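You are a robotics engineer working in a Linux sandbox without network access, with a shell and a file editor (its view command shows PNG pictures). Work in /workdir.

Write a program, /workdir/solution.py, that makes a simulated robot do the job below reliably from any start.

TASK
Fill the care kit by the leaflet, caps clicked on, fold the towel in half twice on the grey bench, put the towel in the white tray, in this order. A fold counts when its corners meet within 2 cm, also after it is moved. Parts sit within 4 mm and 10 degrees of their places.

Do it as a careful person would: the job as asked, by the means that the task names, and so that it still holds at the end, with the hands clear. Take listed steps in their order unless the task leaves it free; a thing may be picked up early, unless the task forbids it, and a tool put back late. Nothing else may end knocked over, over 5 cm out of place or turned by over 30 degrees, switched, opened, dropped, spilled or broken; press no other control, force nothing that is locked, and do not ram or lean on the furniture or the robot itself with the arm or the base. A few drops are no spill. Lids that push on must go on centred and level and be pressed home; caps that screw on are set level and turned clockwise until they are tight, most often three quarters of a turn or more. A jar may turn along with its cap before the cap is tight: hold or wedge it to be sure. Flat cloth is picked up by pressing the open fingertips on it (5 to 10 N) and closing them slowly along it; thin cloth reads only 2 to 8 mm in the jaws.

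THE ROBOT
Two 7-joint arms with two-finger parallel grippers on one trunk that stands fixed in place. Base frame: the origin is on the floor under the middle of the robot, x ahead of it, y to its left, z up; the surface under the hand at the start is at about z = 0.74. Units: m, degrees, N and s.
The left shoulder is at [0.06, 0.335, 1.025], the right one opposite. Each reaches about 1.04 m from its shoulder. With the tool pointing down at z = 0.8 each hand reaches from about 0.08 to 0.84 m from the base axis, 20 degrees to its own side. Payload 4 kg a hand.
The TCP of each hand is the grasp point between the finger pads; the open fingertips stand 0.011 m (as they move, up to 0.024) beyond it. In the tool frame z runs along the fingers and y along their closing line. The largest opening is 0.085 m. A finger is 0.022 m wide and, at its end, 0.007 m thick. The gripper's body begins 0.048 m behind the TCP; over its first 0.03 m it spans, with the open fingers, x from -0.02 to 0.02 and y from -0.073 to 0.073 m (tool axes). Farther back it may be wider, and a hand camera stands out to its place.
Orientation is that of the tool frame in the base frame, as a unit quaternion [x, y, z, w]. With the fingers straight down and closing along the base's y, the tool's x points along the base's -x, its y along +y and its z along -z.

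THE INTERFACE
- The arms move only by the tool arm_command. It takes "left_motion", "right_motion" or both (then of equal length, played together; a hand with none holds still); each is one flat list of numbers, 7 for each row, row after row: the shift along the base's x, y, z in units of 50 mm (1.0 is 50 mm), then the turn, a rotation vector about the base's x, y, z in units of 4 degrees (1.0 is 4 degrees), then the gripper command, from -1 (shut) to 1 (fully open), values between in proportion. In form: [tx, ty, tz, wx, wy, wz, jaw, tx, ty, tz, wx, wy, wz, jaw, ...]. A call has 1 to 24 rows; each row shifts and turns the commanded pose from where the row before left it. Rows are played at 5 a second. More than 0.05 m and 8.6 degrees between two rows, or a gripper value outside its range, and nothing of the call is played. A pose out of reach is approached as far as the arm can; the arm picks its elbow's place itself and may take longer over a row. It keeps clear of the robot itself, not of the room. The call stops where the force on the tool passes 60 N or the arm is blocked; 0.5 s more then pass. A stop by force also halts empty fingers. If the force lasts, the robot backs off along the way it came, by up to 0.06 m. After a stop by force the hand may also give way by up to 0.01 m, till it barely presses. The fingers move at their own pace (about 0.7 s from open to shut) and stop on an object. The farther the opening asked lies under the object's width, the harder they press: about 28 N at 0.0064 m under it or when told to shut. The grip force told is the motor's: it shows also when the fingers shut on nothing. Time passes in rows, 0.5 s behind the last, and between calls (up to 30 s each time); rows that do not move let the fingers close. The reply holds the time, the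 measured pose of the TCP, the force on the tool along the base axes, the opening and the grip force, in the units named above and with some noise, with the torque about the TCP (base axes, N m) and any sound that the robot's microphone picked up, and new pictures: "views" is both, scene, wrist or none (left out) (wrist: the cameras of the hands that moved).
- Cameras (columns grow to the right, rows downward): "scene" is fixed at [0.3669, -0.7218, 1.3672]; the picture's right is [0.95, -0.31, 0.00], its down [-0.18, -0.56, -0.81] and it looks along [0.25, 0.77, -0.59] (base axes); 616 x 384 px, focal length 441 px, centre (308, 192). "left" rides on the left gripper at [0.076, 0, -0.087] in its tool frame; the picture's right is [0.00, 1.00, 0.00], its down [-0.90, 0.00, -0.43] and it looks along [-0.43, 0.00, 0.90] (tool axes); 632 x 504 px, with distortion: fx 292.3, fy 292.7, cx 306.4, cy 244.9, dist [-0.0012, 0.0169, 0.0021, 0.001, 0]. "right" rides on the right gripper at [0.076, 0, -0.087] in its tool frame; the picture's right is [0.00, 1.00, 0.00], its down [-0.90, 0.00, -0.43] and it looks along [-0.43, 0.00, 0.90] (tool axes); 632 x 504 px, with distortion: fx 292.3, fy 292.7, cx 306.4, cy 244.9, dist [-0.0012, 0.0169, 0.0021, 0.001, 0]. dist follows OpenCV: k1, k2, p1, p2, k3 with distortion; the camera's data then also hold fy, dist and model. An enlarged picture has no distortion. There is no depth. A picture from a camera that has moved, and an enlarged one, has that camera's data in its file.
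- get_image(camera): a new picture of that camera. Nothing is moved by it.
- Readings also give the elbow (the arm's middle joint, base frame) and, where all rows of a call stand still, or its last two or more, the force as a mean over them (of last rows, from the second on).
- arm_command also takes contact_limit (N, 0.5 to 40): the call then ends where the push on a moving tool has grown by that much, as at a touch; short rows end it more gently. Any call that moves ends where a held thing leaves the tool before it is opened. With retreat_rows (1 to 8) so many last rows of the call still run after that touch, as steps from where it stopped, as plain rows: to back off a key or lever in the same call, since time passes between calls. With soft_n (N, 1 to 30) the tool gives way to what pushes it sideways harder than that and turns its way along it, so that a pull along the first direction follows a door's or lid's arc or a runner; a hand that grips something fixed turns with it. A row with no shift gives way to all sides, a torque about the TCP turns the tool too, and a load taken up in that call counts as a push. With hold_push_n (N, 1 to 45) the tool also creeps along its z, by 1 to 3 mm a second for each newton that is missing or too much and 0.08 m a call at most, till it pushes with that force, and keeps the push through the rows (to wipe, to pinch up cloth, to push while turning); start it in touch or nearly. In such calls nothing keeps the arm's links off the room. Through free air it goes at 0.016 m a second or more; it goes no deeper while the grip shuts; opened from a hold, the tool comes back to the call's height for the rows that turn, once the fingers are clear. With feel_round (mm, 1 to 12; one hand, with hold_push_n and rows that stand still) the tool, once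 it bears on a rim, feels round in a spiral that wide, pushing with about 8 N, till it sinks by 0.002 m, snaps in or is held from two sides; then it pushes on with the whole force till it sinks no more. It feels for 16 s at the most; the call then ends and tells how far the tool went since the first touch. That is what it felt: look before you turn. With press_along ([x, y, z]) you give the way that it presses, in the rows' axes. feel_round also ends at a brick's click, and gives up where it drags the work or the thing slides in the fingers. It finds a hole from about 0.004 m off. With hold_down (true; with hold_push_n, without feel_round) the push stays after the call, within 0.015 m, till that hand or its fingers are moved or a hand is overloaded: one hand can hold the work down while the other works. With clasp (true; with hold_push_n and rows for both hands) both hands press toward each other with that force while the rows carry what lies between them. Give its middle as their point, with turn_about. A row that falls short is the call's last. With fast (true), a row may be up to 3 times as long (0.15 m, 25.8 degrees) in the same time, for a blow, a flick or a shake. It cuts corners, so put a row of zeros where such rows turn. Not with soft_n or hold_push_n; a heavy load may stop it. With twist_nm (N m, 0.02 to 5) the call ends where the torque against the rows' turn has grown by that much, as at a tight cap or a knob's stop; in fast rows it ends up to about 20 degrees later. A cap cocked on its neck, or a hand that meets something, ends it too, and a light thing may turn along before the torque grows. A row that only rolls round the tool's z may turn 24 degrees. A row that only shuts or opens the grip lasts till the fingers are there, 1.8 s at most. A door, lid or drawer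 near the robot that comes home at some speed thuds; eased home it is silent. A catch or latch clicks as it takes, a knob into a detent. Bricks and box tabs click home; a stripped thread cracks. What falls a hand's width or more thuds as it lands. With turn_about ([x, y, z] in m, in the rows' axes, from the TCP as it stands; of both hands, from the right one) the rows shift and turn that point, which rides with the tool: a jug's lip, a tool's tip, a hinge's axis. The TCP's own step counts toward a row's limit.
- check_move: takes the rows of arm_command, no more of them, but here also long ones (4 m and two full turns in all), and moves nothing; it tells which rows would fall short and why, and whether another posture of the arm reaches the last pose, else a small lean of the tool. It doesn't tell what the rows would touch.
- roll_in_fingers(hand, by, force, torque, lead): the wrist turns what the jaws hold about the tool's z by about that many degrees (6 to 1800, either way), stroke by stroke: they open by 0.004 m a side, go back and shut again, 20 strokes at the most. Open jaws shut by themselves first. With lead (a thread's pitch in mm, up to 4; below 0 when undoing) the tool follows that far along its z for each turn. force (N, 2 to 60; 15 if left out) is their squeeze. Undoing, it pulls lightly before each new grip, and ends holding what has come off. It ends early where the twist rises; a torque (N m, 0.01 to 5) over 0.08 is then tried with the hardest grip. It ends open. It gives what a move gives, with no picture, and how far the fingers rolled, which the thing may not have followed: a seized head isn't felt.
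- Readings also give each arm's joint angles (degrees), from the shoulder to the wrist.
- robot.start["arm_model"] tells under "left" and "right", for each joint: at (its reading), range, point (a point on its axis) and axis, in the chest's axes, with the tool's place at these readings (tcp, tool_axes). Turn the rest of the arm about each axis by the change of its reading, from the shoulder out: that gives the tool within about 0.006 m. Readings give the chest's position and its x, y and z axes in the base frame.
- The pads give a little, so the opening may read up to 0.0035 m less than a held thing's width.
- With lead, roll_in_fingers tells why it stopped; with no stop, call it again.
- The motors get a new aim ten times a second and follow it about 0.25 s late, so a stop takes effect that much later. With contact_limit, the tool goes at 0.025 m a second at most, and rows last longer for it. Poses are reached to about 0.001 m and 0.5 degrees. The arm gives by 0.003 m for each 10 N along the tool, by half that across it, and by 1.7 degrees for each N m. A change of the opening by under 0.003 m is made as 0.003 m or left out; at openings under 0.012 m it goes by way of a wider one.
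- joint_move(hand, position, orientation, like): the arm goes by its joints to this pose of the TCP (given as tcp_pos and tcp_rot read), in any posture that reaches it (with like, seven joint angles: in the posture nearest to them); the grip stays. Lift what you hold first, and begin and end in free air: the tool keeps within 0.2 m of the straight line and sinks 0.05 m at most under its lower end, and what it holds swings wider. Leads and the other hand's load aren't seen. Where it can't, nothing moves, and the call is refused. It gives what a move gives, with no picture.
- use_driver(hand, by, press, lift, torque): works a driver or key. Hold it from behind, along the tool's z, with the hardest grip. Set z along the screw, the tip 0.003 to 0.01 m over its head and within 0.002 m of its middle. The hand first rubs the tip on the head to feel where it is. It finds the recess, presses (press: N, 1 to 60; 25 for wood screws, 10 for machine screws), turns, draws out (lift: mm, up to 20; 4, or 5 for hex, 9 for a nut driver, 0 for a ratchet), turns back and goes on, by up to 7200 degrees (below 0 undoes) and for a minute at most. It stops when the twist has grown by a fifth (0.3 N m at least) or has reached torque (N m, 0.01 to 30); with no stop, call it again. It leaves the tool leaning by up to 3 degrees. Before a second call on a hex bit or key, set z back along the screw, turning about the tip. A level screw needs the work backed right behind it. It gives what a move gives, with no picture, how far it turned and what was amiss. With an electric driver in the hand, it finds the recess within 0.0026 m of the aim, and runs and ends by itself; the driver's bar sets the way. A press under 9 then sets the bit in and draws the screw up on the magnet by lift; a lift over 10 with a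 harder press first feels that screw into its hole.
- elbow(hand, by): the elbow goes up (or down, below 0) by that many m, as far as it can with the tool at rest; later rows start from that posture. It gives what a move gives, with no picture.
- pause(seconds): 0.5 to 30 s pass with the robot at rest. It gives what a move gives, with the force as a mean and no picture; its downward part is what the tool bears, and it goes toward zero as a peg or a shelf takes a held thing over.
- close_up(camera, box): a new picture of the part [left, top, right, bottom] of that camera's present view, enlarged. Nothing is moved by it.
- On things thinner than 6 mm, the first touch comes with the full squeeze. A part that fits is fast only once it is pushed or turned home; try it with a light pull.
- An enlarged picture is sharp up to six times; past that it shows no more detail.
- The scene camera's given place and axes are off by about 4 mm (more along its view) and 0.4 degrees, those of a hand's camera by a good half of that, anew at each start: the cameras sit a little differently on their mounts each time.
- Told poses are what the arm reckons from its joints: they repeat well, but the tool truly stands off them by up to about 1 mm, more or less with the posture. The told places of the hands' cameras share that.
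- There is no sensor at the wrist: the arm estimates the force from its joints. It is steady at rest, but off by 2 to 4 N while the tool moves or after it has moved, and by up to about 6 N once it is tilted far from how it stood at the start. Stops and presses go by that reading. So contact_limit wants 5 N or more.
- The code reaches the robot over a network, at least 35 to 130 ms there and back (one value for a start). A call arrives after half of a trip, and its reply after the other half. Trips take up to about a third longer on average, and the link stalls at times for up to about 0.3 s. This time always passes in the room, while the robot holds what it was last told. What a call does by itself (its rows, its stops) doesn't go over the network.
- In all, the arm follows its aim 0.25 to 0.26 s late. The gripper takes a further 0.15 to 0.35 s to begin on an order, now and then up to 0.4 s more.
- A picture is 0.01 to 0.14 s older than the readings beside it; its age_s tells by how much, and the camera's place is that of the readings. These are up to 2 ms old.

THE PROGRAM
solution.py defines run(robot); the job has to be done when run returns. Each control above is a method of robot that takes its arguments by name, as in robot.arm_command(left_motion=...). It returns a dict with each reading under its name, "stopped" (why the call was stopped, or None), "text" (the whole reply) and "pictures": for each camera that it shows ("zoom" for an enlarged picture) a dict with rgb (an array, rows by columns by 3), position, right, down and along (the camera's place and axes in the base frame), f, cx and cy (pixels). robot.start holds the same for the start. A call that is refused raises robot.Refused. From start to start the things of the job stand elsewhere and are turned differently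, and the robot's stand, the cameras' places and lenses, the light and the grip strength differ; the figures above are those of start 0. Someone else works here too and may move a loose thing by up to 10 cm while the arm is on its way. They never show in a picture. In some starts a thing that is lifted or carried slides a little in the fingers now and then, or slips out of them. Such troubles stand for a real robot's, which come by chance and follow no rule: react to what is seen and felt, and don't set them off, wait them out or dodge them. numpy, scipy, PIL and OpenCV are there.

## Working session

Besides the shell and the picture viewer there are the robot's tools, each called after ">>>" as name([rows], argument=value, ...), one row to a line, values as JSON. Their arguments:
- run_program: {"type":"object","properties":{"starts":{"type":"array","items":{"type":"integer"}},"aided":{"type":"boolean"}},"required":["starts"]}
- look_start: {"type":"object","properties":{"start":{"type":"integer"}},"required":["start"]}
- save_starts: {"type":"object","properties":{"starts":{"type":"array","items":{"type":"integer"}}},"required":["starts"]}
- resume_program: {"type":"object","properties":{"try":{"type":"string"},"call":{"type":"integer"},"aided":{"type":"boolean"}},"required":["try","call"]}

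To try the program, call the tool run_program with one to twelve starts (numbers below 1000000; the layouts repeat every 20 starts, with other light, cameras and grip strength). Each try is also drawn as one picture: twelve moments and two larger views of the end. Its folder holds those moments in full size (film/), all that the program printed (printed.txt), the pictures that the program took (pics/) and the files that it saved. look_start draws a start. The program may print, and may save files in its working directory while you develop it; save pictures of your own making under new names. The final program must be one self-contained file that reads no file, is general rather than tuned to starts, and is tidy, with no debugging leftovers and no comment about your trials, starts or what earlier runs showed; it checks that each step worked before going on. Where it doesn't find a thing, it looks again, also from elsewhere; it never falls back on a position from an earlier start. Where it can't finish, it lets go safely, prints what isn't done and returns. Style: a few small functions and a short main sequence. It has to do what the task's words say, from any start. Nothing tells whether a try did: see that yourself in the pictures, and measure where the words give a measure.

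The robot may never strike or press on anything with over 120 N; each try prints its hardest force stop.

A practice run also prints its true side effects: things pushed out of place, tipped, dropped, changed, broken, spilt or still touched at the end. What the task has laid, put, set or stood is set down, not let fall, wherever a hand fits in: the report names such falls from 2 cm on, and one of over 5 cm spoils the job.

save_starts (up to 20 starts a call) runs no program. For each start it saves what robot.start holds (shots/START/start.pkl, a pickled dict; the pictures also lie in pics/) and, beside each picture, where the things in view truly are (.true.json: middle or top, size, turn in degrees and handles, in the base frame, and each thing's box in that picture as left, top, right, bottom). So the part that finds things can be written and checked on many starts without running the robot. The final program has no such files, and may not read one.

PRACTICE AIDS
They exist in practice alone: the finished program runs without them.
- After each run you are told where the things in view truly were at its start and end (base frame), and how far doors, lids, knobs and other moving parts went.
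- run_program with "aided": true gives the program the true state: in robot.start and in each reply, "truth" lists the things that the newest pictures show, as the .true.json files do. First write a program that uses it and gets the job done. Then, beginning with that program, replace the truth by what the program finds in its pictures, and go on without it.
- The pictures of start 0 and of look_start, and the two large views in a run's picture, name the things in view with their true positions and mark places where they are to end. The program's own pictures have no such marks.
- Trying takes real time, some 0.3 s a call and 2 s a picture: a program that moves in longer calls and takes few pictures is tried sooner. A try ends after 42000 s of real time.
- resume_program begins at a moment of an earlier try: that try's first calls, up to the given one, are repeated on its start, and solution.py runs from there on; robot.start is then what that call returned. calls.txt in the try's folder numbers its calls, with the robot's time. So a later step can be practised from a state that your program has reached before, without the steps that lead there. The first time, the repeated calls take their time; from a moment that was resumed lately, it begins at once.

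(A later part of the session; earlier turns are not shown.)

```bash
cd /workdir && wc -l src/*.py && cat src/a_base.py
```

```text
  383 src/a_base.py
  493 src/b_kit.py
  291 src/c_towel.py
  571 src/d_fold.py
   32 src/e_main.py
 1770 total
"""Fill the care kit, fold the towel twice and lay it in the tray."""
import itertools

import cv2
import numpy as np
from scipy import ndimage
from scipy.optimize import least_squares
from scipy.spatial.transform import Rotation

HANDS = ("left", "right")
SIDE = {"left": 1.0, "right": -1.0}
SHOULDER = {"left": np.array([0.06, 0.335, 1.025]), "right": np.array([0.06, -0.335, 1.025])}
WRIST_TO_TCP = 0.31
ARM_FOLDED, ARM_REACH = 0.262, 0.715
UPPER_ARM, FOREARM = 0.42, 0.315
OPEN = 0.085
BENCH_Z = 0.74
CAMERA_IN_TOOL = np.array([0.076, 0.0, -0.087])
CAMERA_PITCH = 25.5
UP = np.array([0.0, 0.0, 1.0])
FINGERS_DOWN = Rotation.from_quat([0.0, 1.0, 0.0, 0.0])
FELL_SHORT = "the arm fell short"
STEPS = ("fill the kit", "fold the towel twice", "put the towel in the tray")


class Failed(Exception):
    """A step of the job cannot be finished."""


# ---------------------------------------------------------------- geometry

def unit(v):
    return np.asarray(v, float) / max(np.linalg.norm(v), 1e-9)


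def heading(degrees):
    return np.array([np.cos(np.radians(degrees)), np.sin(np.radians(degrees))])


def bearing(v):
    return float(np.degrees(np.arctan2(v[1], v[0])))


def wrap(degrees):
    return (degrees + 180.0) % 360.0 - 180.0


def across(v):
    return np.array([-v[1], v[0]])


def from_frame(frame, xy):
    """Base-frame places of points that are given in a frame (x, y, yaw)."""
    xy = np.asarray(xy, float)
    return frame[:2] + xy[..., :1] * heading(frame[2]) + xy[..., 1:2] * heading(frame[2] + 90)


def to_frame(frame, xy):
    return (np.asarray(xy)[..., :2] - frame[:2]) @ np.array([heading(frame[2]), heading(frame[2] + 90)]).T


def at_height(xy, z):
    xy = np.asarray(xy, float)[..., :2]
    return np.concatenate([xy, np.broadcast_to(z, xy.shape[:-1])[..., None]], axis=-1)


# ---------------------------------------------------------------- motion
# A pose is [x, y, z, yaw, lean x, lean y, opening]. The yaw is not wrapped, so that it also
# says which way round the wrist turns; at 180 the camera is on the far side of the hand.
# The lean is the horizontal direction, in degrees, that the fingers point to.

def pose(position, yaw, lean=(0.0, 0.0), opening=OPEN):
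    return np.array([*position, yaw, *lean, opening], float)


def changed(p, shift=(0.0, 0.0, 0.0), z=None, opening=None):
    p = p.copy()
    p[:3] += shift
    p[2] = p[2] if z is None else z
    p[6] = p[6] if opening is None else opening
    return p


def rotation(p):
    lean = Rotation.from_rotvec([p[5], -p[4], 0.0], degrees=True)
    return lean * Rotation.from_euler("z", p[3], degrees=True) * FINGERS_DOWN


def finger_length(opening):
    """How far the fingertips stand beyond the TCP; the linkage pushes them out as it shuts."""
    return np.sqrt(0.0575 ** 2 - (opening / 2 - 0.0055) ** 2) - 0.033


def easy_yaw(hand, xy):
    """The yaw at which the last joint is in the middle of its range."""
    return 180.0 + bearing(np.asarray(xy)[:2] - SHOULDER[hand][:2])


def stretch(hand, p, shifts=0.0):
    """Distance from the shoulder to the wrist, also with the pose shifted."""
    return np.linalg.norm(p[:3] + shifts - WRIST_TO_TCP * rotation(p).apply(UP) - SHOULDER[hand], axis=-1)


def at_ease(hand, p):
    """Whether the arm reaches a pose without standing its upper arm on end."""
    return ARM_FOLDED + 0.01 < stretch(hand, p) < ARM_REACH and stretch(hand, p, -UPPER_ARM * UP) > FOREARM + 0.03


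def within_reach(hand, p, outward=None):
    """The pose, with the fingers leant away from the shoulder or toward it as far as the arm needs."""
    p = p.copy()
    outward = unit(p[:2] - SHOULDER[hand][:2]) if outward is None else outward
    for _ in range(45):
        p[4:6] += outward * (int(stretch(hand, p) > ARM_REACH) - int(stretch(hand, p) < ARM_FOLDED))
    return p


def rows(start, path):
    """The rows of arm_command that lead from a pose through the poses of a path."""
    numbers = []
    for last, p in zip([start, *path], path):
        turn = (rotation(p) * rotation(last).inv()).as_rotvec(degrees=True)
        numbers += [*(p[:3] - last[:3]) / 0.05, *turn / 4, np.clip(2 * p[6] / OPEN - 1, -1, 1)]
    return [float(v) for v in numbers]


class Arms:
    """Keeps the commanded pose of both hands and turns poses into rows."""

    def __init__(self, robot):
        self.robot = robot
        self.reply = robot.start
        self.pose = {}
        self.mount = {hand: np.zeros(6) for hand in HANDS}
        for hand in HANDS:
            yaw = easy_yaw(hand, self.position(hand)) - SIDE[hand] * self.reply[hand + "_joint angles"][6]
            self.pose[hand] = pose(self.position(hand), yaw, opening=min(self.width(hand), OPEN))
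            self.sync(hand)

    def position(self, hand):
        return np.array(self.reply[hand + "_tcp_pos"])

    def force(self, hand):
        return np.array(self.reply[hand + "_force"])

    def width(self, hand):
        return self.reply[hand + "_gripper_width"]

    def sync(self, hand):
        """Take the measured pose as the commanded one."""
        old = self.pose[hand]
        turn = Rotation.from_quat(self.reply[hand + "_tcp_rot"])
        along = turn.apply(UP)
        lean = unit(along[:2]) * np.degrees(np.arccos(min(-along[2], 1.0)))
        rest = rotation(pose(UP, 0.0, lean)).inv() * turn
        yaw = -bearing(rest.apply([1.0, 0.0, 0.0]))
        self.pose[hand] = pose(self.position(hand), old[3] + wrap(yaw - old[3]), lean, old[6])

    def send(self, paths, options):
        """One call with a pose a row for each hand in paths. Returns why it did not get to their end, if so."""
        self.reply = self.robot.arm_command(**{h + "_motion": rows(self.pose[h], path) for h, path in paths.items()}, **options)
        self.pose.update({h: path[-1].copy() for h, path in paths.items()})
        why = self.reply["stopped"] or (FELL_SHORT if any(map(self.astray, paths)) else None)
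        for hand in paths if why else ():
            self.sync(hand)
        return why

    def play(self, paths, **options):
        """Play paths of any length; an arm that falls short gets a second try."""
        for first in range(0, len(next(iter(paths.values()))), 24):
            part = {h: path[first:first + 24] for h, path in paths.items()}
            why = self.send(part, options)
            if why == FELL_SHORT:
                print("   short", {h: ((self.pose[h] - path[-1])[:6] * [1000, 1000, 1000, 1, 1, 1]).round().tolist() for h, path in part.items()})
                again = self.lines([{h: path[-1] for h, path in part.items()}], 0.03, 2)
                why = self.send({h: path[:24] for h, path in again.items()}, options)
            if why:
                return why
        return None

    def astray(self, hand):
        """Whether the hand is off its commanded pose without pressing on something."""
        turn = Rotation.from_quat(self.reply[hand + "_tcp_rot"]) * rotation(self.pose[hand]).inv()
        off = np.linalg.norm(self.position(hand) - self.pose[hand][:3]) > 0.008 or turn.magnitude() > np.radians(6)
        return off and np.linalg.norm(self.force(hand)) < 9

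    def lines(self, goals, step, rest):
        """Paths that go straight through the goals, each a dict of poses by hand, then stand for rest rows."""
        paths = {hand: [self.pose[hand]] for hand in goals[0]}
        for goal in goals:
            spans = [np.abs(goal[hand] - path[-1]) for hand, path in paths.items()]
            count = max(max(np.linalg.norm(s[:3]) / step, (s[3] + np.linalg.norm(s[4:6])) / 8.4) for s in spans)
            for hand, path in paths.items():
                path += list(np.linspace(path[-1], goal[hand], max(int(np.ceil(count - 1e-6)), 1) + 1)[1:])
        return {hand: path[1:] + path[-1:] * rest for hand, path in paths.items()}

    def move(self, *goals, step=0.04, rest=0, **options):
        return self.play(self.lines(goals, step, rest), **options)

    def go(self, hand, *poses, **options):
        return self.move(*[{hand: p} for p in poses], **options)

    def reaches(self, *goals):
        """Whether the hands could go straight through the goals, eight at the most."""
        motions = {}
        for hand in goals[0]:
            nodes = [self.pose[hand]] + [goal[hand] for goal in goals]
            motions[hand + "_motion"] = rows(nodes[0], [p for a, b in zip(nodes, nodes[1:]) for p in np.linspace(a, b, 4)[1:]])
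        try:
            self.checked = self.robot.check_move(**motions)["text"]
            return "short" not in self.checked
        except self.robot.Refused:
            return False

    def twisted(self, hand):
        """Whether the arm has wound itself round its shoulder or has turned its wrist over."""
        joints, p = self.reply[hand + "_joint angles"], self.pose[hand]
        toward = -SIDE[hand] * bearing(p[:3] - WRIST_TO_TCP * rotation(p).apply(UP) - SHOULDER[hand])
        return joints[1] < 0 or abs(joints[0] - toward) > 75 or joints[5] < 0

    def untwist(self, hand, p=None):
        """If the arm is twisted, go by its joints to a pose, or to the present one, in the usual posture."""
        if not self.twisted(hand):
            return
        p = self.pose[hand] if p is None else p
        wrist = p[:3] - WRIST_TO_TCP * rotation(p).apply(UP)
        like = [-SIDE[hand] * bearing(wrist - SHOULDER[hand]) - 15, 25, -25, 100, 10, 60, SIDE[hand] * (easy_yaw(hand, wrist) - p[3])]
        print("untwist", hand, self.reply[hand + "_joint angles"])
        try:
            self.reply = self.robot.joint_move(hand=hand, position=p[:3].tolist(), orientation=rotation(p).as_quat().tolist(),
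                                               like=[float(np.clip(j, -170, 170)) for j in like])
        except self.robot.Refused as why:
            print("   now refused", why)
            return
        print("   now", self.reply[hand + "_joint angles"], self.reply["t"])
        self.pose[hand] = changed(p, opening=self.pose[hand][6])
        self.sync(hand)

    def seen(self, hand):
        """The hand's picture from the end of the last move."""
        picture = self.reply.get("pictures", {}).get(hand) or self.robot.get_image(camera=hand)["pictures"][hand]
        return remounted(picture, self.mount[hand])

    def close_up(self, hand, picture, point, half):
        """An enlarged picture of what lies within half of a point in the hand's present picture."""
        size = np.clip(half * picture["f"] / np.linalg.norm(point - picture["position"]), 40, 200) * np.array([1.25, 1.0])
        middle = np.clip(project(picture, point), size, picture["rgb"].shape[1::-1] - size)
        reply = self.robot.close_up(camera=hand, box=[int(v) for v in (*middle - size, *middle + size)])
        return remounted(reply["pictures"]["zoom"], self.mount[hand])


# ---------------------------------------------------------------- pictures

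def project(picture, points):
    """Pixels of points in the base frame."""
    d = np.asarray(points, float) - picture["position"]
    depth = np.maximum(d @ picture["along"], 1e-3)
    x, y = d @ picture["right"] / depth, d @ picture["down"] / depth
    if "dist" in picture:
        k1, k2, p1, p2, k3 = picture["dist"]
        r2 = np.minimum(x * x + y * y, 4.0)
        gain = 1 + r2 * (k1 + r2 * (k2 + r2 * k3))
        x, y = (x * gain + 2 * p1 * x * y + p2 * (r2 + 2 * x * x),
                y * gain + p1 * (r2 + 2 * y * y) + 2 * p2 * x * y)
    return np.stack([picture["cx"] + picture["f"] * x, picture["cy"] + picture.get("fy", picture["f"]) * y], axis=-1)


def triangulate(pictures, pixels, guess):
    """The point that is seen at a pixel of each picture, and by how much the lines of sight miss it."""
    def misses(point):
        return np.concatenate([(project(p, point) - pixel) / p["f"] * np.linalg.norm(guess - p["position"]) for p, pixel in zip(pictures, pixels)])

    fit = least_squares(misses, guess, method="lm")
    return fit.x, np.abs(fit.fun).max()


def sample(image, pixels, outside=0.0):
    """Values of an image at pixels (rows by columns by 2) that count from the picture's corner."""
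    pixels = (pixels - 0.5).astype(np.float32)
    return cv2.remap(image, pixels[..., 0], pixels[..., 1], cv2.INTER_LINEAR,
                     borderMode=cv2.BORDER_CONSTANT, borderValue=[outside] * 4)


class Plan:
    """A square grid on a level plane; the first index runs along x, the second along y."""

    def __init__(self, centre, half, cell, z):
        self.cell, self.z = cell, z
        self.size = 2 * int(round(half / cell)) + 1
        self.origin = np.asarray(centre, float)[:2] - cell * (self.size // 2)
        self.points = at_height(self.place(np.moveaxis(np.indices((self.size, self.size)), 0, -1)), z)

    def place(self, index):
        return self.origin + self.cell * np.asarray(index)

    def index(self, xy):
        return (np.asarray(xy)[..., :2] - self.origin) / self.cell

    def draw(self, picture, image, outside=0.0):
        return sample(image, project(picture, self.points), outside)


def remounted(picture, mount):
    """The picture with its camera shifted and turned in its own axes."""
    axes = np.array([picture["right"], picture["down"], picture["along"]])
    right, down, along = Rotation.from_rotvec(mount[3:]).as_matrix().T @ axes
    return dict(picture, position=picture["position"] + mount[:3] @ axes, right=right, down=down, along=along)


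def in_view(picture, pixels):
    """Which pixels lie in the picture and clear of the fingers."""
    rows, columns = picture["rgb"].shape[:2]
    fingers = (pixels[..., 1] > picture["cy"] + 25) & ("dist" in picture)
    return (pixels > 2).all(axis=-1) & (pixels < [columns - 2, rows - 2]).all(axis=-1) & ~fingers


def steps_seen(picture, frame, model, reach):
    """Where the steps from dark to light of a model (rows of x, y, z and the way to the light side) are seen:
    model points, pixels and normals in m a pixel. Also how many of the model's points were in view."""
    model = np.array(model)
    points = at_height(from_frame(frame, model), model[:, 2])
    outward = at_height(from_frame(frame * [0, 0, 1], model[:, 3:]), 0.0)
    offsets = np.linspace(-reach, reach, 41)
    lines = project(picture, points[:, None] + offsets[:, None] * outward[:, None])
    rise = np.gradient(sample(cv2.GaussianBlur(picture["rgb"].mean(axis=2), (0, 0), 0.7), lines), offsets, axis=1)
    peak = rise.argmax(axis=1)
    weight = np.maximum(rise - 0.5 * rise.max(axis=1, keepdims=True), 0) * (np.abs(offsets - offsets[peak, None]) < 0.0015)
    found = points + outward * (weight @ offsets / (weight.sum(axis=1) + 1e-9))[:, None]
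    pixels = project(picture, found)
    tangent = project(picture, found + 0.001 * np.cross(outward, UP)) - pixels
    scale = np.linalg.norm(found - picture["position"], axis=1) / picture["f"] / (np.linalg.norm(tangent, axis=1) + 1e-9)
    visible = in_view(picture, lines).all(axis=1)
    seen = visible & (peak > 1) & (peak < 39) & (rise.max(axis=1) > 12 * np.percentile(picture["rgb"][::8, ::8], 80))
    return model[seen, :3], pixels[seen], (tangent[:, ::-1] * [-1, 1] * scale[:, None])[seen], visible.sum()


def fit_edges(model_of, pictures, frame, mount, reach):
    """The frame of a thing with straight edges, the camera's mounting error (refined only from
    several pictures), and the share of the edges in view that agree with them."""
    steps = np.diag([0.001, 0.001, 0.4, 0.001, 0.001, 0.001, 0.003, 0.003, 0.003])[:9 if len(pictures) > 1 else 3]
    state = np.r_[frame, mount]
    for width in (reach, max(reach / 2, 0.003), 0.003, 0.002):
        edges = [steps_seen(remounted(p, state[3:]), state[:3], model_of(state[:3], p["position"]), width) for p in pictures]

        def gaps(trial):
            return 1000 * np.concatenate([
                ((project(remounted(picture, trial[3:]), at_height(from_frame(trial, model), model[:, 2])) - pixels) * normals).sum(axis=1)
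                for picture, (model, pixels, normals, _) in zip(pictures, edges)])

        def misfit(change):
            trial, soft = state + change @ steps, 200 * width
            return np.r_[soft * np.arctan(gaps(trial) / soft), 0.2 * change[:3], 500 * trial[3:6], 400 * trial[6:]]

        state = state + least_squares(misfit, np.zeros(len(steps)), max_nfev=15).x @ steps
    return state[:3], state[3:], np.sum(np.abs(gaps(state)) < 1.5) / (sum(edge[3] for edge in edges) + 15)


def bench_colour(picture):
    """The colour of the commonest plain, nearly grey surface in a picture."""
    rgb = cv2.GaussianBlur(picture["rgb"].astype(np.float32), (0, 0), 2)[::4, ::4].reshape(-1, 3) + 4
    tint = np.log(rgb[:, [0, 2]] / rgb[:, [1]])
    grey = (np.abs(tint).max(axis=1) < 0.28) & (rgb[:, 1] > 0.5 * np.percentile(rgb[:, 1], 90))
    if grey.sum() < 50:
        return np.full(3, 160.0)
    votes, *edges = np.histogram2d(*tint[grey].T, bins=56, range=[[-0.28, 0.28]] * 2)
    peak = np.unravel_index(ndimage.gaussian_filter(votes, 1.0).argmax(), votes.shape)
    mode = np.array([edge[k] + 0.005 for edge, k in zip(edges, peak)])
    return np.median(rgb[grey & (np.abs(tint - mode).max(axis=1) < 0.04)], axis=0)


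def balanced(picture, white=None, blur=0.8):
    """The picture's colours relative to the bench's."""
    rgb = cv2.GaussianBlur(picture["rgb"].astype(np.float32), (0, 0), blur) + 4
    return (rgb / (bench_colour(picture) if white is None else white)).astype(np.float32)


def view_pose(hand, target, distance, yaw, lean=0.0, off_axis=0.0, opening=OPEN):
    """A pose whose camera has the target off_axis degrees above the middle of its picture.
    The fingers lean toward the camera's side by lean degrees."""
    p = pose(UP, yaw, -lean * heading(yaw), opening)
    angle = np.radians(CAMERA_PITCH - off_axis)
    p[:3] = target - rotation(p).apply(CAMERA_IN_TOOL + distance * np.array([-np.sin(angle), 0.0, np.cos(angle)]))
    return p
```

```bash
cd /workdir && cat src/c_towel.py
```

```text
# ---------------------------------------------------------------- the towel

TOWEL_SIDE = 0.297
PLY = 0.0012
PRESS = 9.0
BITE = 0.044
OVERHANG = 0.027
TILT, FLAT = 45.0, 72.0
AHEAD, DEPTH = 0.028, 0.022
LIP = 0.003
FLAPS = (0.07, 0.088)
CLEAR_OF_EDGE = ((0.05, 0.09, 40), (0.065, 0.03, FLAT), (0.055, -0.04, 90))
WEDGE = ((0.001, -0.04, 100), (0.001, -0.024, 100), (0.008, -0.014, 100), (0.008, -0.006, 100), (0.0, 0.0, 100), (0.0, 0.001, FLAT))
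PEEL = ((0.04, 0.0, 0.03, 40), (0.12, 0.0, 0.04, 0), (0.25, 0.0, 0.042, -35), (0.45, 0.005, 0.042, -40), (0.63, 0.01, 0.042, -40),
        (0.8, 0.015, 0.038, -40), (0.95, 0.015, 0.03, -40), (1.0, 0.015, 0.018, -40), (1.0, 0.0, 0.014, -40))
LIFT = ((0.0, 0.02, FLAT, 0), (0.1, 0.08, 45, 0), (0.35, 0.17, 12, 15), (0.6, 0.23, -4, 50), (1.0, 0.25, -10, 90))
LAY = ((1.0, 1.8, 1.0), (1.0, 1.0, 1.0), (0.7, 0.8, 0.85), (0.4, 0.58, 0.55), (0.15, 0.3, 0.2), (0.0, 0.0, 0.0))
OUT_OF_TRAY = (0.045, 0.01, 9.0)
EDGE_GRIPS = {1: (0.036, OVERHANG, 0.0), 2: (0.058, OVERHANG, 0.0), 4: (0.045, 0.037, -8.0)}
STACK_GRIP = (0.024, 0.027)
THICKNESS = {1: (0.0008, 0.00215), 2: (0.0021, 0.006), 4: (0.0034, 0.008)}
X, Y = np.eye(2)


class Spoilt(Exception):
    """The towel is not held or does not lie as it should."""


def bench_edges(corner, camera):
    """The bench's front and left edges, from the corner where they meet; from outside, its side would confuse."""
    x, y = to_frame(corner, camera)
    run = np.linspace(0.01, 0.4, 60)
    return [(0, -s, BENCH_Z, 1, 0) for s in run[:60 if x > 0 else 1]] + [(s, 0, BENCH_Z, 0, -1) for s in run[:60 if y < 0 else 1]]


def find_bench(picture):
    """The bench's front left corner as a frame, or None."""
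    plan = Plan((0.4, 0.3), 0.45, 0.004, BENCH_Z)
    pale = np.clip((plan.draw(picture, balanced(picture)[..., 2].copy()) - 0.55) / 0.25, 0, 1)
    clear = ndimage.minimum_filter(in_view(picture, project(picture, plan.points)), 7)
    front, left = [clear * sign * ndimage.gaussian_filter(pale, 1.0, order=order) for sign, order in ((1, (1, 0)), (-1, (0, 1)))]
    strength = np.minimum(ndimage.uniform_filter1d(front, 31, axis=1, origin=15), ndimage.uniform_filter1d(left, 31, axis=0, origin=-15))
    return np.r_[plan.place(np.unravel_index(strength.argmax(), strength.shape)), 0.0] if strength.max() > 0.1 else None


def warmth(picture, white=None):
    rgb = balanced(picture, white)
    return np.log(rgb[..., 0] / rgb[..., 2])


def towel_mask(picture, white=None):
    """The orange patches of a picture with their paler sheen, but without the wooden floor."""
    warm = warmth(picture, white)
    core = cv2.erode((warm > 0.85).astype(np.uint8), np.ones((3, 3))) > 0
    mask = core.copy()
    for level in (0.7, 0.55, 0.42, 0.3):
        labels, count = ndimage.label(warm > level)
        sizes = np.bincount(labels.ravel())
        share = np.bincount(labels[mask], minlength=count + 1) / np.maximum(sizes, 1)
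        share[0] = 0.0
        mask |= share[labels] > (0.2 if level > 0.6 else 0.65)
    return mask.astype(np.float32)


def lowest_point(picture, white, place, reach):
    """The pixel of the towel's lowest point in a picture, within reach of a place, or None."""
    scale = picture["f"] / np.linalg.norm(place - picture["position"])
    labels = ndimage.label(towel_mask(picture, white), np.ones((3, 3)))[0]
    pixels = np.argwhere((labels > 0) & (np.bincount(labels.ravel())[labels] > 300))[:, ::-1] + 0.5
    pixels = pixels[np.linalg.norm(pixels - project(picture, place), axis=1) < reach * scale]
    if not len(pixels):
        return None
    return pixels[pixels[:, 1] > pixels[:, 1].max() - 0.001 * scale].mean(axis=0) + [0.0, 0.001 * scale]


def outline(plan, mask):
    """The outline of the largest patch, counter-clockwise, one point a millimetre, and its area."""
    contours, _ = cv2.findContours((mask > 0.5).astype(np.uint8), cv2.RETR_EXTERNAL, cv2.CHAIN_APPROX_NONE)
    if not contours:
        return None, 0.0
    points = plan.place(max(contours, key=cv2.contourArea)[:, 0, ::-1])
    area = 0.5 * np.sum(points[:, 0] * np.roll(points[:, 1], -1) - points[:, 1] * np.roll(points[:, 0], -1))
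    points = ndimage.gaussian_filter1d(points[::1 if area > 0 else -1], 1.5, axis=0, mode="wrap")
    points = np.vstack([points, points[:1]])
    run = np.r_[0, np.cumsum(np.linalg.norm(np.diff(points, axis=0), axis=1))]
    even = np.arange(0, max(run[-1], 0.002), 0.001)
    return np.stack([np.interp(even, run, points[:, k]) for k in (0, 1)], axis=1), abs(area)


def line_through(points):
    """A point and the direction of the best line, and the points' scatter about it."""
    middle = points.mean(axis=0)
    direction = np.linalg.svd(points - middle, full_matrices=False)[2][0]
    direction *= np.sign(direction @ (points[-1] - points[0])) or 1.0
    return middle, direction, np.std((points - middle) @ across(direction))


def crossing(p, u, q, v):
    return p + u * ((q - p) @ across(v)) / (u @ across(v))


class Tip:
    """A convex bend of the outline, with how much it looks like a corner of the towel."""

    def __init__(self, points, index):
        self.index = index
        before = line_through(stretch_of(points, index - 45, 40))
        after = line_through(stretch_of(points, index + 6, 40))
        self.angle = 180.0 - wrap(bearing(after[1]) - bearing(before[1]))
        self.inward = unit(across(before[1]) + across(after[1]))
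        self.place = points[index]
        self.quality = 0.0
        if 50 < self.angle < 135:
            apex = crossing(*before[:2], *after[:2])
            gap = np.linalg.norm(apex - points[index])
            self.quality = np.exp(-0.5 * (((self.angle - 90) / 14) ** 2 + (max(gap - 0.003, 0) / 0.004) ** 2
                                          + (max(before[2], after[2]) / 0.0015) ** 2))
            if gap < 0.006:
                self.place = apex


def tips(points):
    if points is None or len(points) < 100:
        return []
    ahead, behind = np.roll(points, -16, axis=0) - points, points - np.roll(points, 16, axis=0)
    turn = np.degrees(np.arctan2(behind[:, 0] * ahead[:, 1] - behind[:, 1] * ahead[:, 0], (ahead * behind).sum(axis=1)))
    peaks = (turn == ndimage.maximum_filter1d(turn, 31, mode="wrap")) & (turn > 28)
    return [Tip(points, int(i)) for i in np.flatnonzero(peaks)]


def tip_near(points, place, inward, reach):
    """The outermost tip of an outline near a place, or None."""
    found = [t for t in tips(points) if t.inward @ inward > 0.7 and np.linalg.norm(t.place - place) < reach]
    print("   corner", [((t.place * 1000).round().tolist(), round(t.angle), round(float(t.quality), 2)) for t in found])
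    return min(found, key=lambda t: t.place @ inward, default=None)


def stretch_of(points, first, count):
    """So many points of the outline from the first on, backward if the count is negative."""
    return points.take(range(first, first + count, np.sign(count)), axis=0, mode="wrap")


def bulge(points):
    """How far a stretch of the outline strays from its chord."""
    return np.abs((points - points[0]) @ across(unit(points[-1] - points[0]))).max()


def near_corners(points, found):
    """The near left and near right corners, if a whole edge runs between them and the right side edge is straight; else None."""
    for right in found:
        if 68 < right.angle < 100 and right.quality > 0.3 and abs(bearing(right.inward) - 45) < 30 \
                and bulge(stretch_of(points, right.index, 110)) < 0.008:
            for left in found:
                run, span = (right.index - left.index) % len(points), np.linalg.norm(left.place - right.place)
                if 0.272 < span < 0.31 and run < 325 and 60 < left.angle < 115 and bulge(stretch_of(points, left.index, run)) < 0.03:
                    return [Corner(h, t.place, wrap(bearing(t.inward) + SIDE[h] * 45)) for h, t in zip(HANDS, (left, right))]
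    return None


def outermost(points, corner, reach):
    """The point of the outline that lies farthest out at a corner, within reach of it, and how much of the corner is missing there."""
    axes = np.array([corner.point(1, 0), corner.point(0, 1)]) - corner.place
    near = [] if points is None else points[np.linalg.norm(points - corner.place, axis=1) < reach]
    if not len(near):
        raise Spoilt("a corner is not where it should be")
    place = near[(near @ axes.sum(axis=0)).argmin()]
    local = (points - place) @ axes.T
    edges = [local[(np.abs(local[:, k] - 0.055) < 0.025) & (local[:, 1 - k] < 0.02), 1 - k] for k in (0, 1)]
    return place, -0.707 * sum(np.median(edge) for edge in edges if len(edge))


def grips(points, found, combed):
    """Pairs of tips to lift the towel by, each with its worth; from the first to the second the towel is on the left.
    A whole edge is best. A corner and a point of one of its edges bring a whole edge out; once the towel is combed,
    its nearest tip is a corner. A heap is taken by its longest, sharpest lobes."""
    middle, area = points.mean(axis=0), cv2.contourArea(points.astype(np.float32))
    for a in found:
        for b in found:
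            run, span = (b.index - a.index) % len(points), np.linalg.norm(b.place - a.place)
            if 0.25 < span < 0.325 and run < 350 and bulge(stretch_of(points, a.index, run)) < 0.025 and area > 0.05 \
                    and max(abs(a.angle - 90), abs(b.angle - 90)) < 28 and max(a.quality, b.quality) > 0.3:
                yield 3 + a.quality + b.quality - abs(span - TOWEL_SIDE) / 0.04, a, b
            elif 0.08 < span and run < len(points) / 2:
                lobes = sum(min(np.linalg.norm(t.place - middle), 0.13) - max(t.angle, 45) / 1000 for t in (a, b))
                yield 10 * lobes - 5 * span - 0.6, a, b
        trailing = combed and a.angle < 115 and a.place[0] < points[:, 0].min() + 0.005
        for way in (1, -1) * int(trailing or a.quality > 0.35):
            arm = next((n for n in range(60, 260, 5) if bulge(stretch_of(points, a.index, way * n)) > 0.004 + 3e-5 * n), 260)
            if arm > 125 or trailing:
                b = Tip(points, (a.index + way * np.clip(arm - 20, 115, 210)) % len(points))
                b.inward, b.quality = 0.707 * across(way * unit(b.place - a.place)), 0.0
                yield (1 + 0.5 * max(a.quality, trailing) + arm / 400 + 0.15 * (b.place[1] > a.place[1]), *(a, b)[::way])


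def ranked(points, found, combed):
    """The grips with their worth, the best first. The near edge, which was combed last, is the likeliest to be clean."""
    options = []
    for worth, a, b in grips(points, found, combed):
        for grip in (Grip(a, b, 1.0), Grip(b, a, -1.0)):
            _, angle, _, inward = grip.line()
            options += [(worth + 0.3 * inward[0] * (worth > 1) - 0.02 * abs(angle - 90) / 90, grip)] * int(abs(angle - 90) < 115)
    return sorted(options, key=lambda option: -option[0])


def quad(points):
    """The outline's outermost points toward its four corners: near left, near right, far left, far right."""
    turn = cv2.minAreaRect((points * 1000).astype(np.float32))[2]
    ahead = heading((turn + 45) % 90 - 45)
    return np.array([points[np.argmax(points @ (x * ahead + y * across(ahead)))] for x in (-1, 1) for y in (1, -1)])


def neat(points, area, length):
    """Whether an outline is that of the towel folded to half its side by this length, with nothing standing out."""
    sides = np.sort(cv2.minAreaRect((points * 1000).astype(np.float32))[1]) / 1000 if area > 0.01 else np.zeros(2)
    print("   neat", (sides * 1000).round().tolist(), round(area, 4), round(area / max(sides.prod(), 1e-6), 3))
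    return (np.abs(sides - [TOWEL_SIDE / 2, length] - 0.008) < 0.022).all() and area > 0.82 * sides.prod()


def touch_pose(xy, up, yaw, lean, opening):
    """The pose with the lowest edge of the fingertips up above the bench at xy."""
    p = pose(at_height(xy, BENCH_Z + up), yaw, lean, opening)
    return changed(p, 0.009 * np.sin(np.radians(np.linalg.norm(lean))) * UP - finger_length(opening) * rotation(p).apply(UP))


def level_pose(hand, xy, up, yaw, opening=0.0, lean=(0.0, 0.0)):
    """The touch pose, leant further as the arm's reach needs; open fingertips stay level."""
    away = unit(xy - SHOULDER[hand][:2])
    p = within_reach(hand, touch_pose(xy, up, yaw, lean, opening), heading(yaw) * np.sign(heading(yaw) @ away) if opening else away)
    return touch_pose(xy, up, yaw, p[4:6], opening)


def pad_pose(corner, layers):
    """The left hand with its open fingertips just inside a near left corner of so many layers: one behind the other,
    or, to turn the folded towel, on both sides of its diagonal."""
    if layers == 4:
        return level_pose("left", corner.point(0.068, 0.074), layers * PLY, 135 + corner.angle, OPEN)
    p = touch_pose(corner.point(0.06, 0.047), layers * PLY, 270 + corner.angle, (0.0, 0.0), OPEN)
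    return within_reach("left", p, heading(corner.angle))


def fingertip(p, side=0.0):
    """The point between the fingertips or, with a side, the end of that pad."""
    return p[:3] + rotation(p).apply([0.0, side * p[6] / 2, finger_length(p[6])])


def opened(p, opening, side=0.0):
    """The pose with another opening in which that fingertip keeps its place."""
    new = changed(p, opening=opening)
    return changed(new, fingertip(p, side) - fingertip(new, side))


def face_pose(hand, xy, up, angle, opening=0.0, tilt=TILT, roll=0.0, back=0.0):
    """The hand at its own side of the towel, whose side edges run at angle, with the fingers leant inward
    by tilt and backward by back. The end of the lower pad is up above the bench at xy."""
    p = pose(UP, 180 + angle + SIDE[hand] * roll, tilt * heading(angle - SIDE[hand] * 90) - back * heading(angle), opening)
    return changed(p, at_height(xy, BENCH_Z + up) - fingertip(p, -SIDE[hand]))


def eased(hand, poses_of):
    """The poses that poses_of gives for the least backward lean at which the arm is at ease in them all."""
    options = map(poses_of, sorted(range(-20, 40), key=abs))
    return next((poses for poses in options if all(at_ease(hand, p) for p in poses)), poses_of(0))


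def easy_face_pose(hand, xy, up, angle, tilt=TILT, roll=0.0, back=0.0):
    return eased(hand, lambda more: [face_pose(hand, xy, up, angle, 0.0, tilt, roll, back + more)])[0]


class Corner:
    """A near corner of the towel on a hand's side."""

    def __init__(self, hand, place, angle):
        self.hand, self.place, self.angle = hand, place, angle

    def point(self, ahead, inward):
        return self.place + ahead * heading(self.angle) + inward * heading(self.angle - SIDE[self.hand] * 90)


class Grip:
    """A tip for each hand. The towel lies to the right of the line from the right hand to the left one, if the way is 1."""
    inset = {"left": 0.026, "right": 0.026}

    def __init__(self, left, right, way):
        self.ends, self.way = {"left": left, "right": right}, way

    def line(self):
        """Centre, angle and span of two pinches just inside the tips, and the direction into the towel."""
        left, right = [t.place + self.inset[h] * t.inward for h, t in self.ends.items()]
        return (left + right) / 2, 90 + wrap(bearing(left - right) - 90), np.linalg.norm(left - right), -self.way * across(unit(left - right))
```

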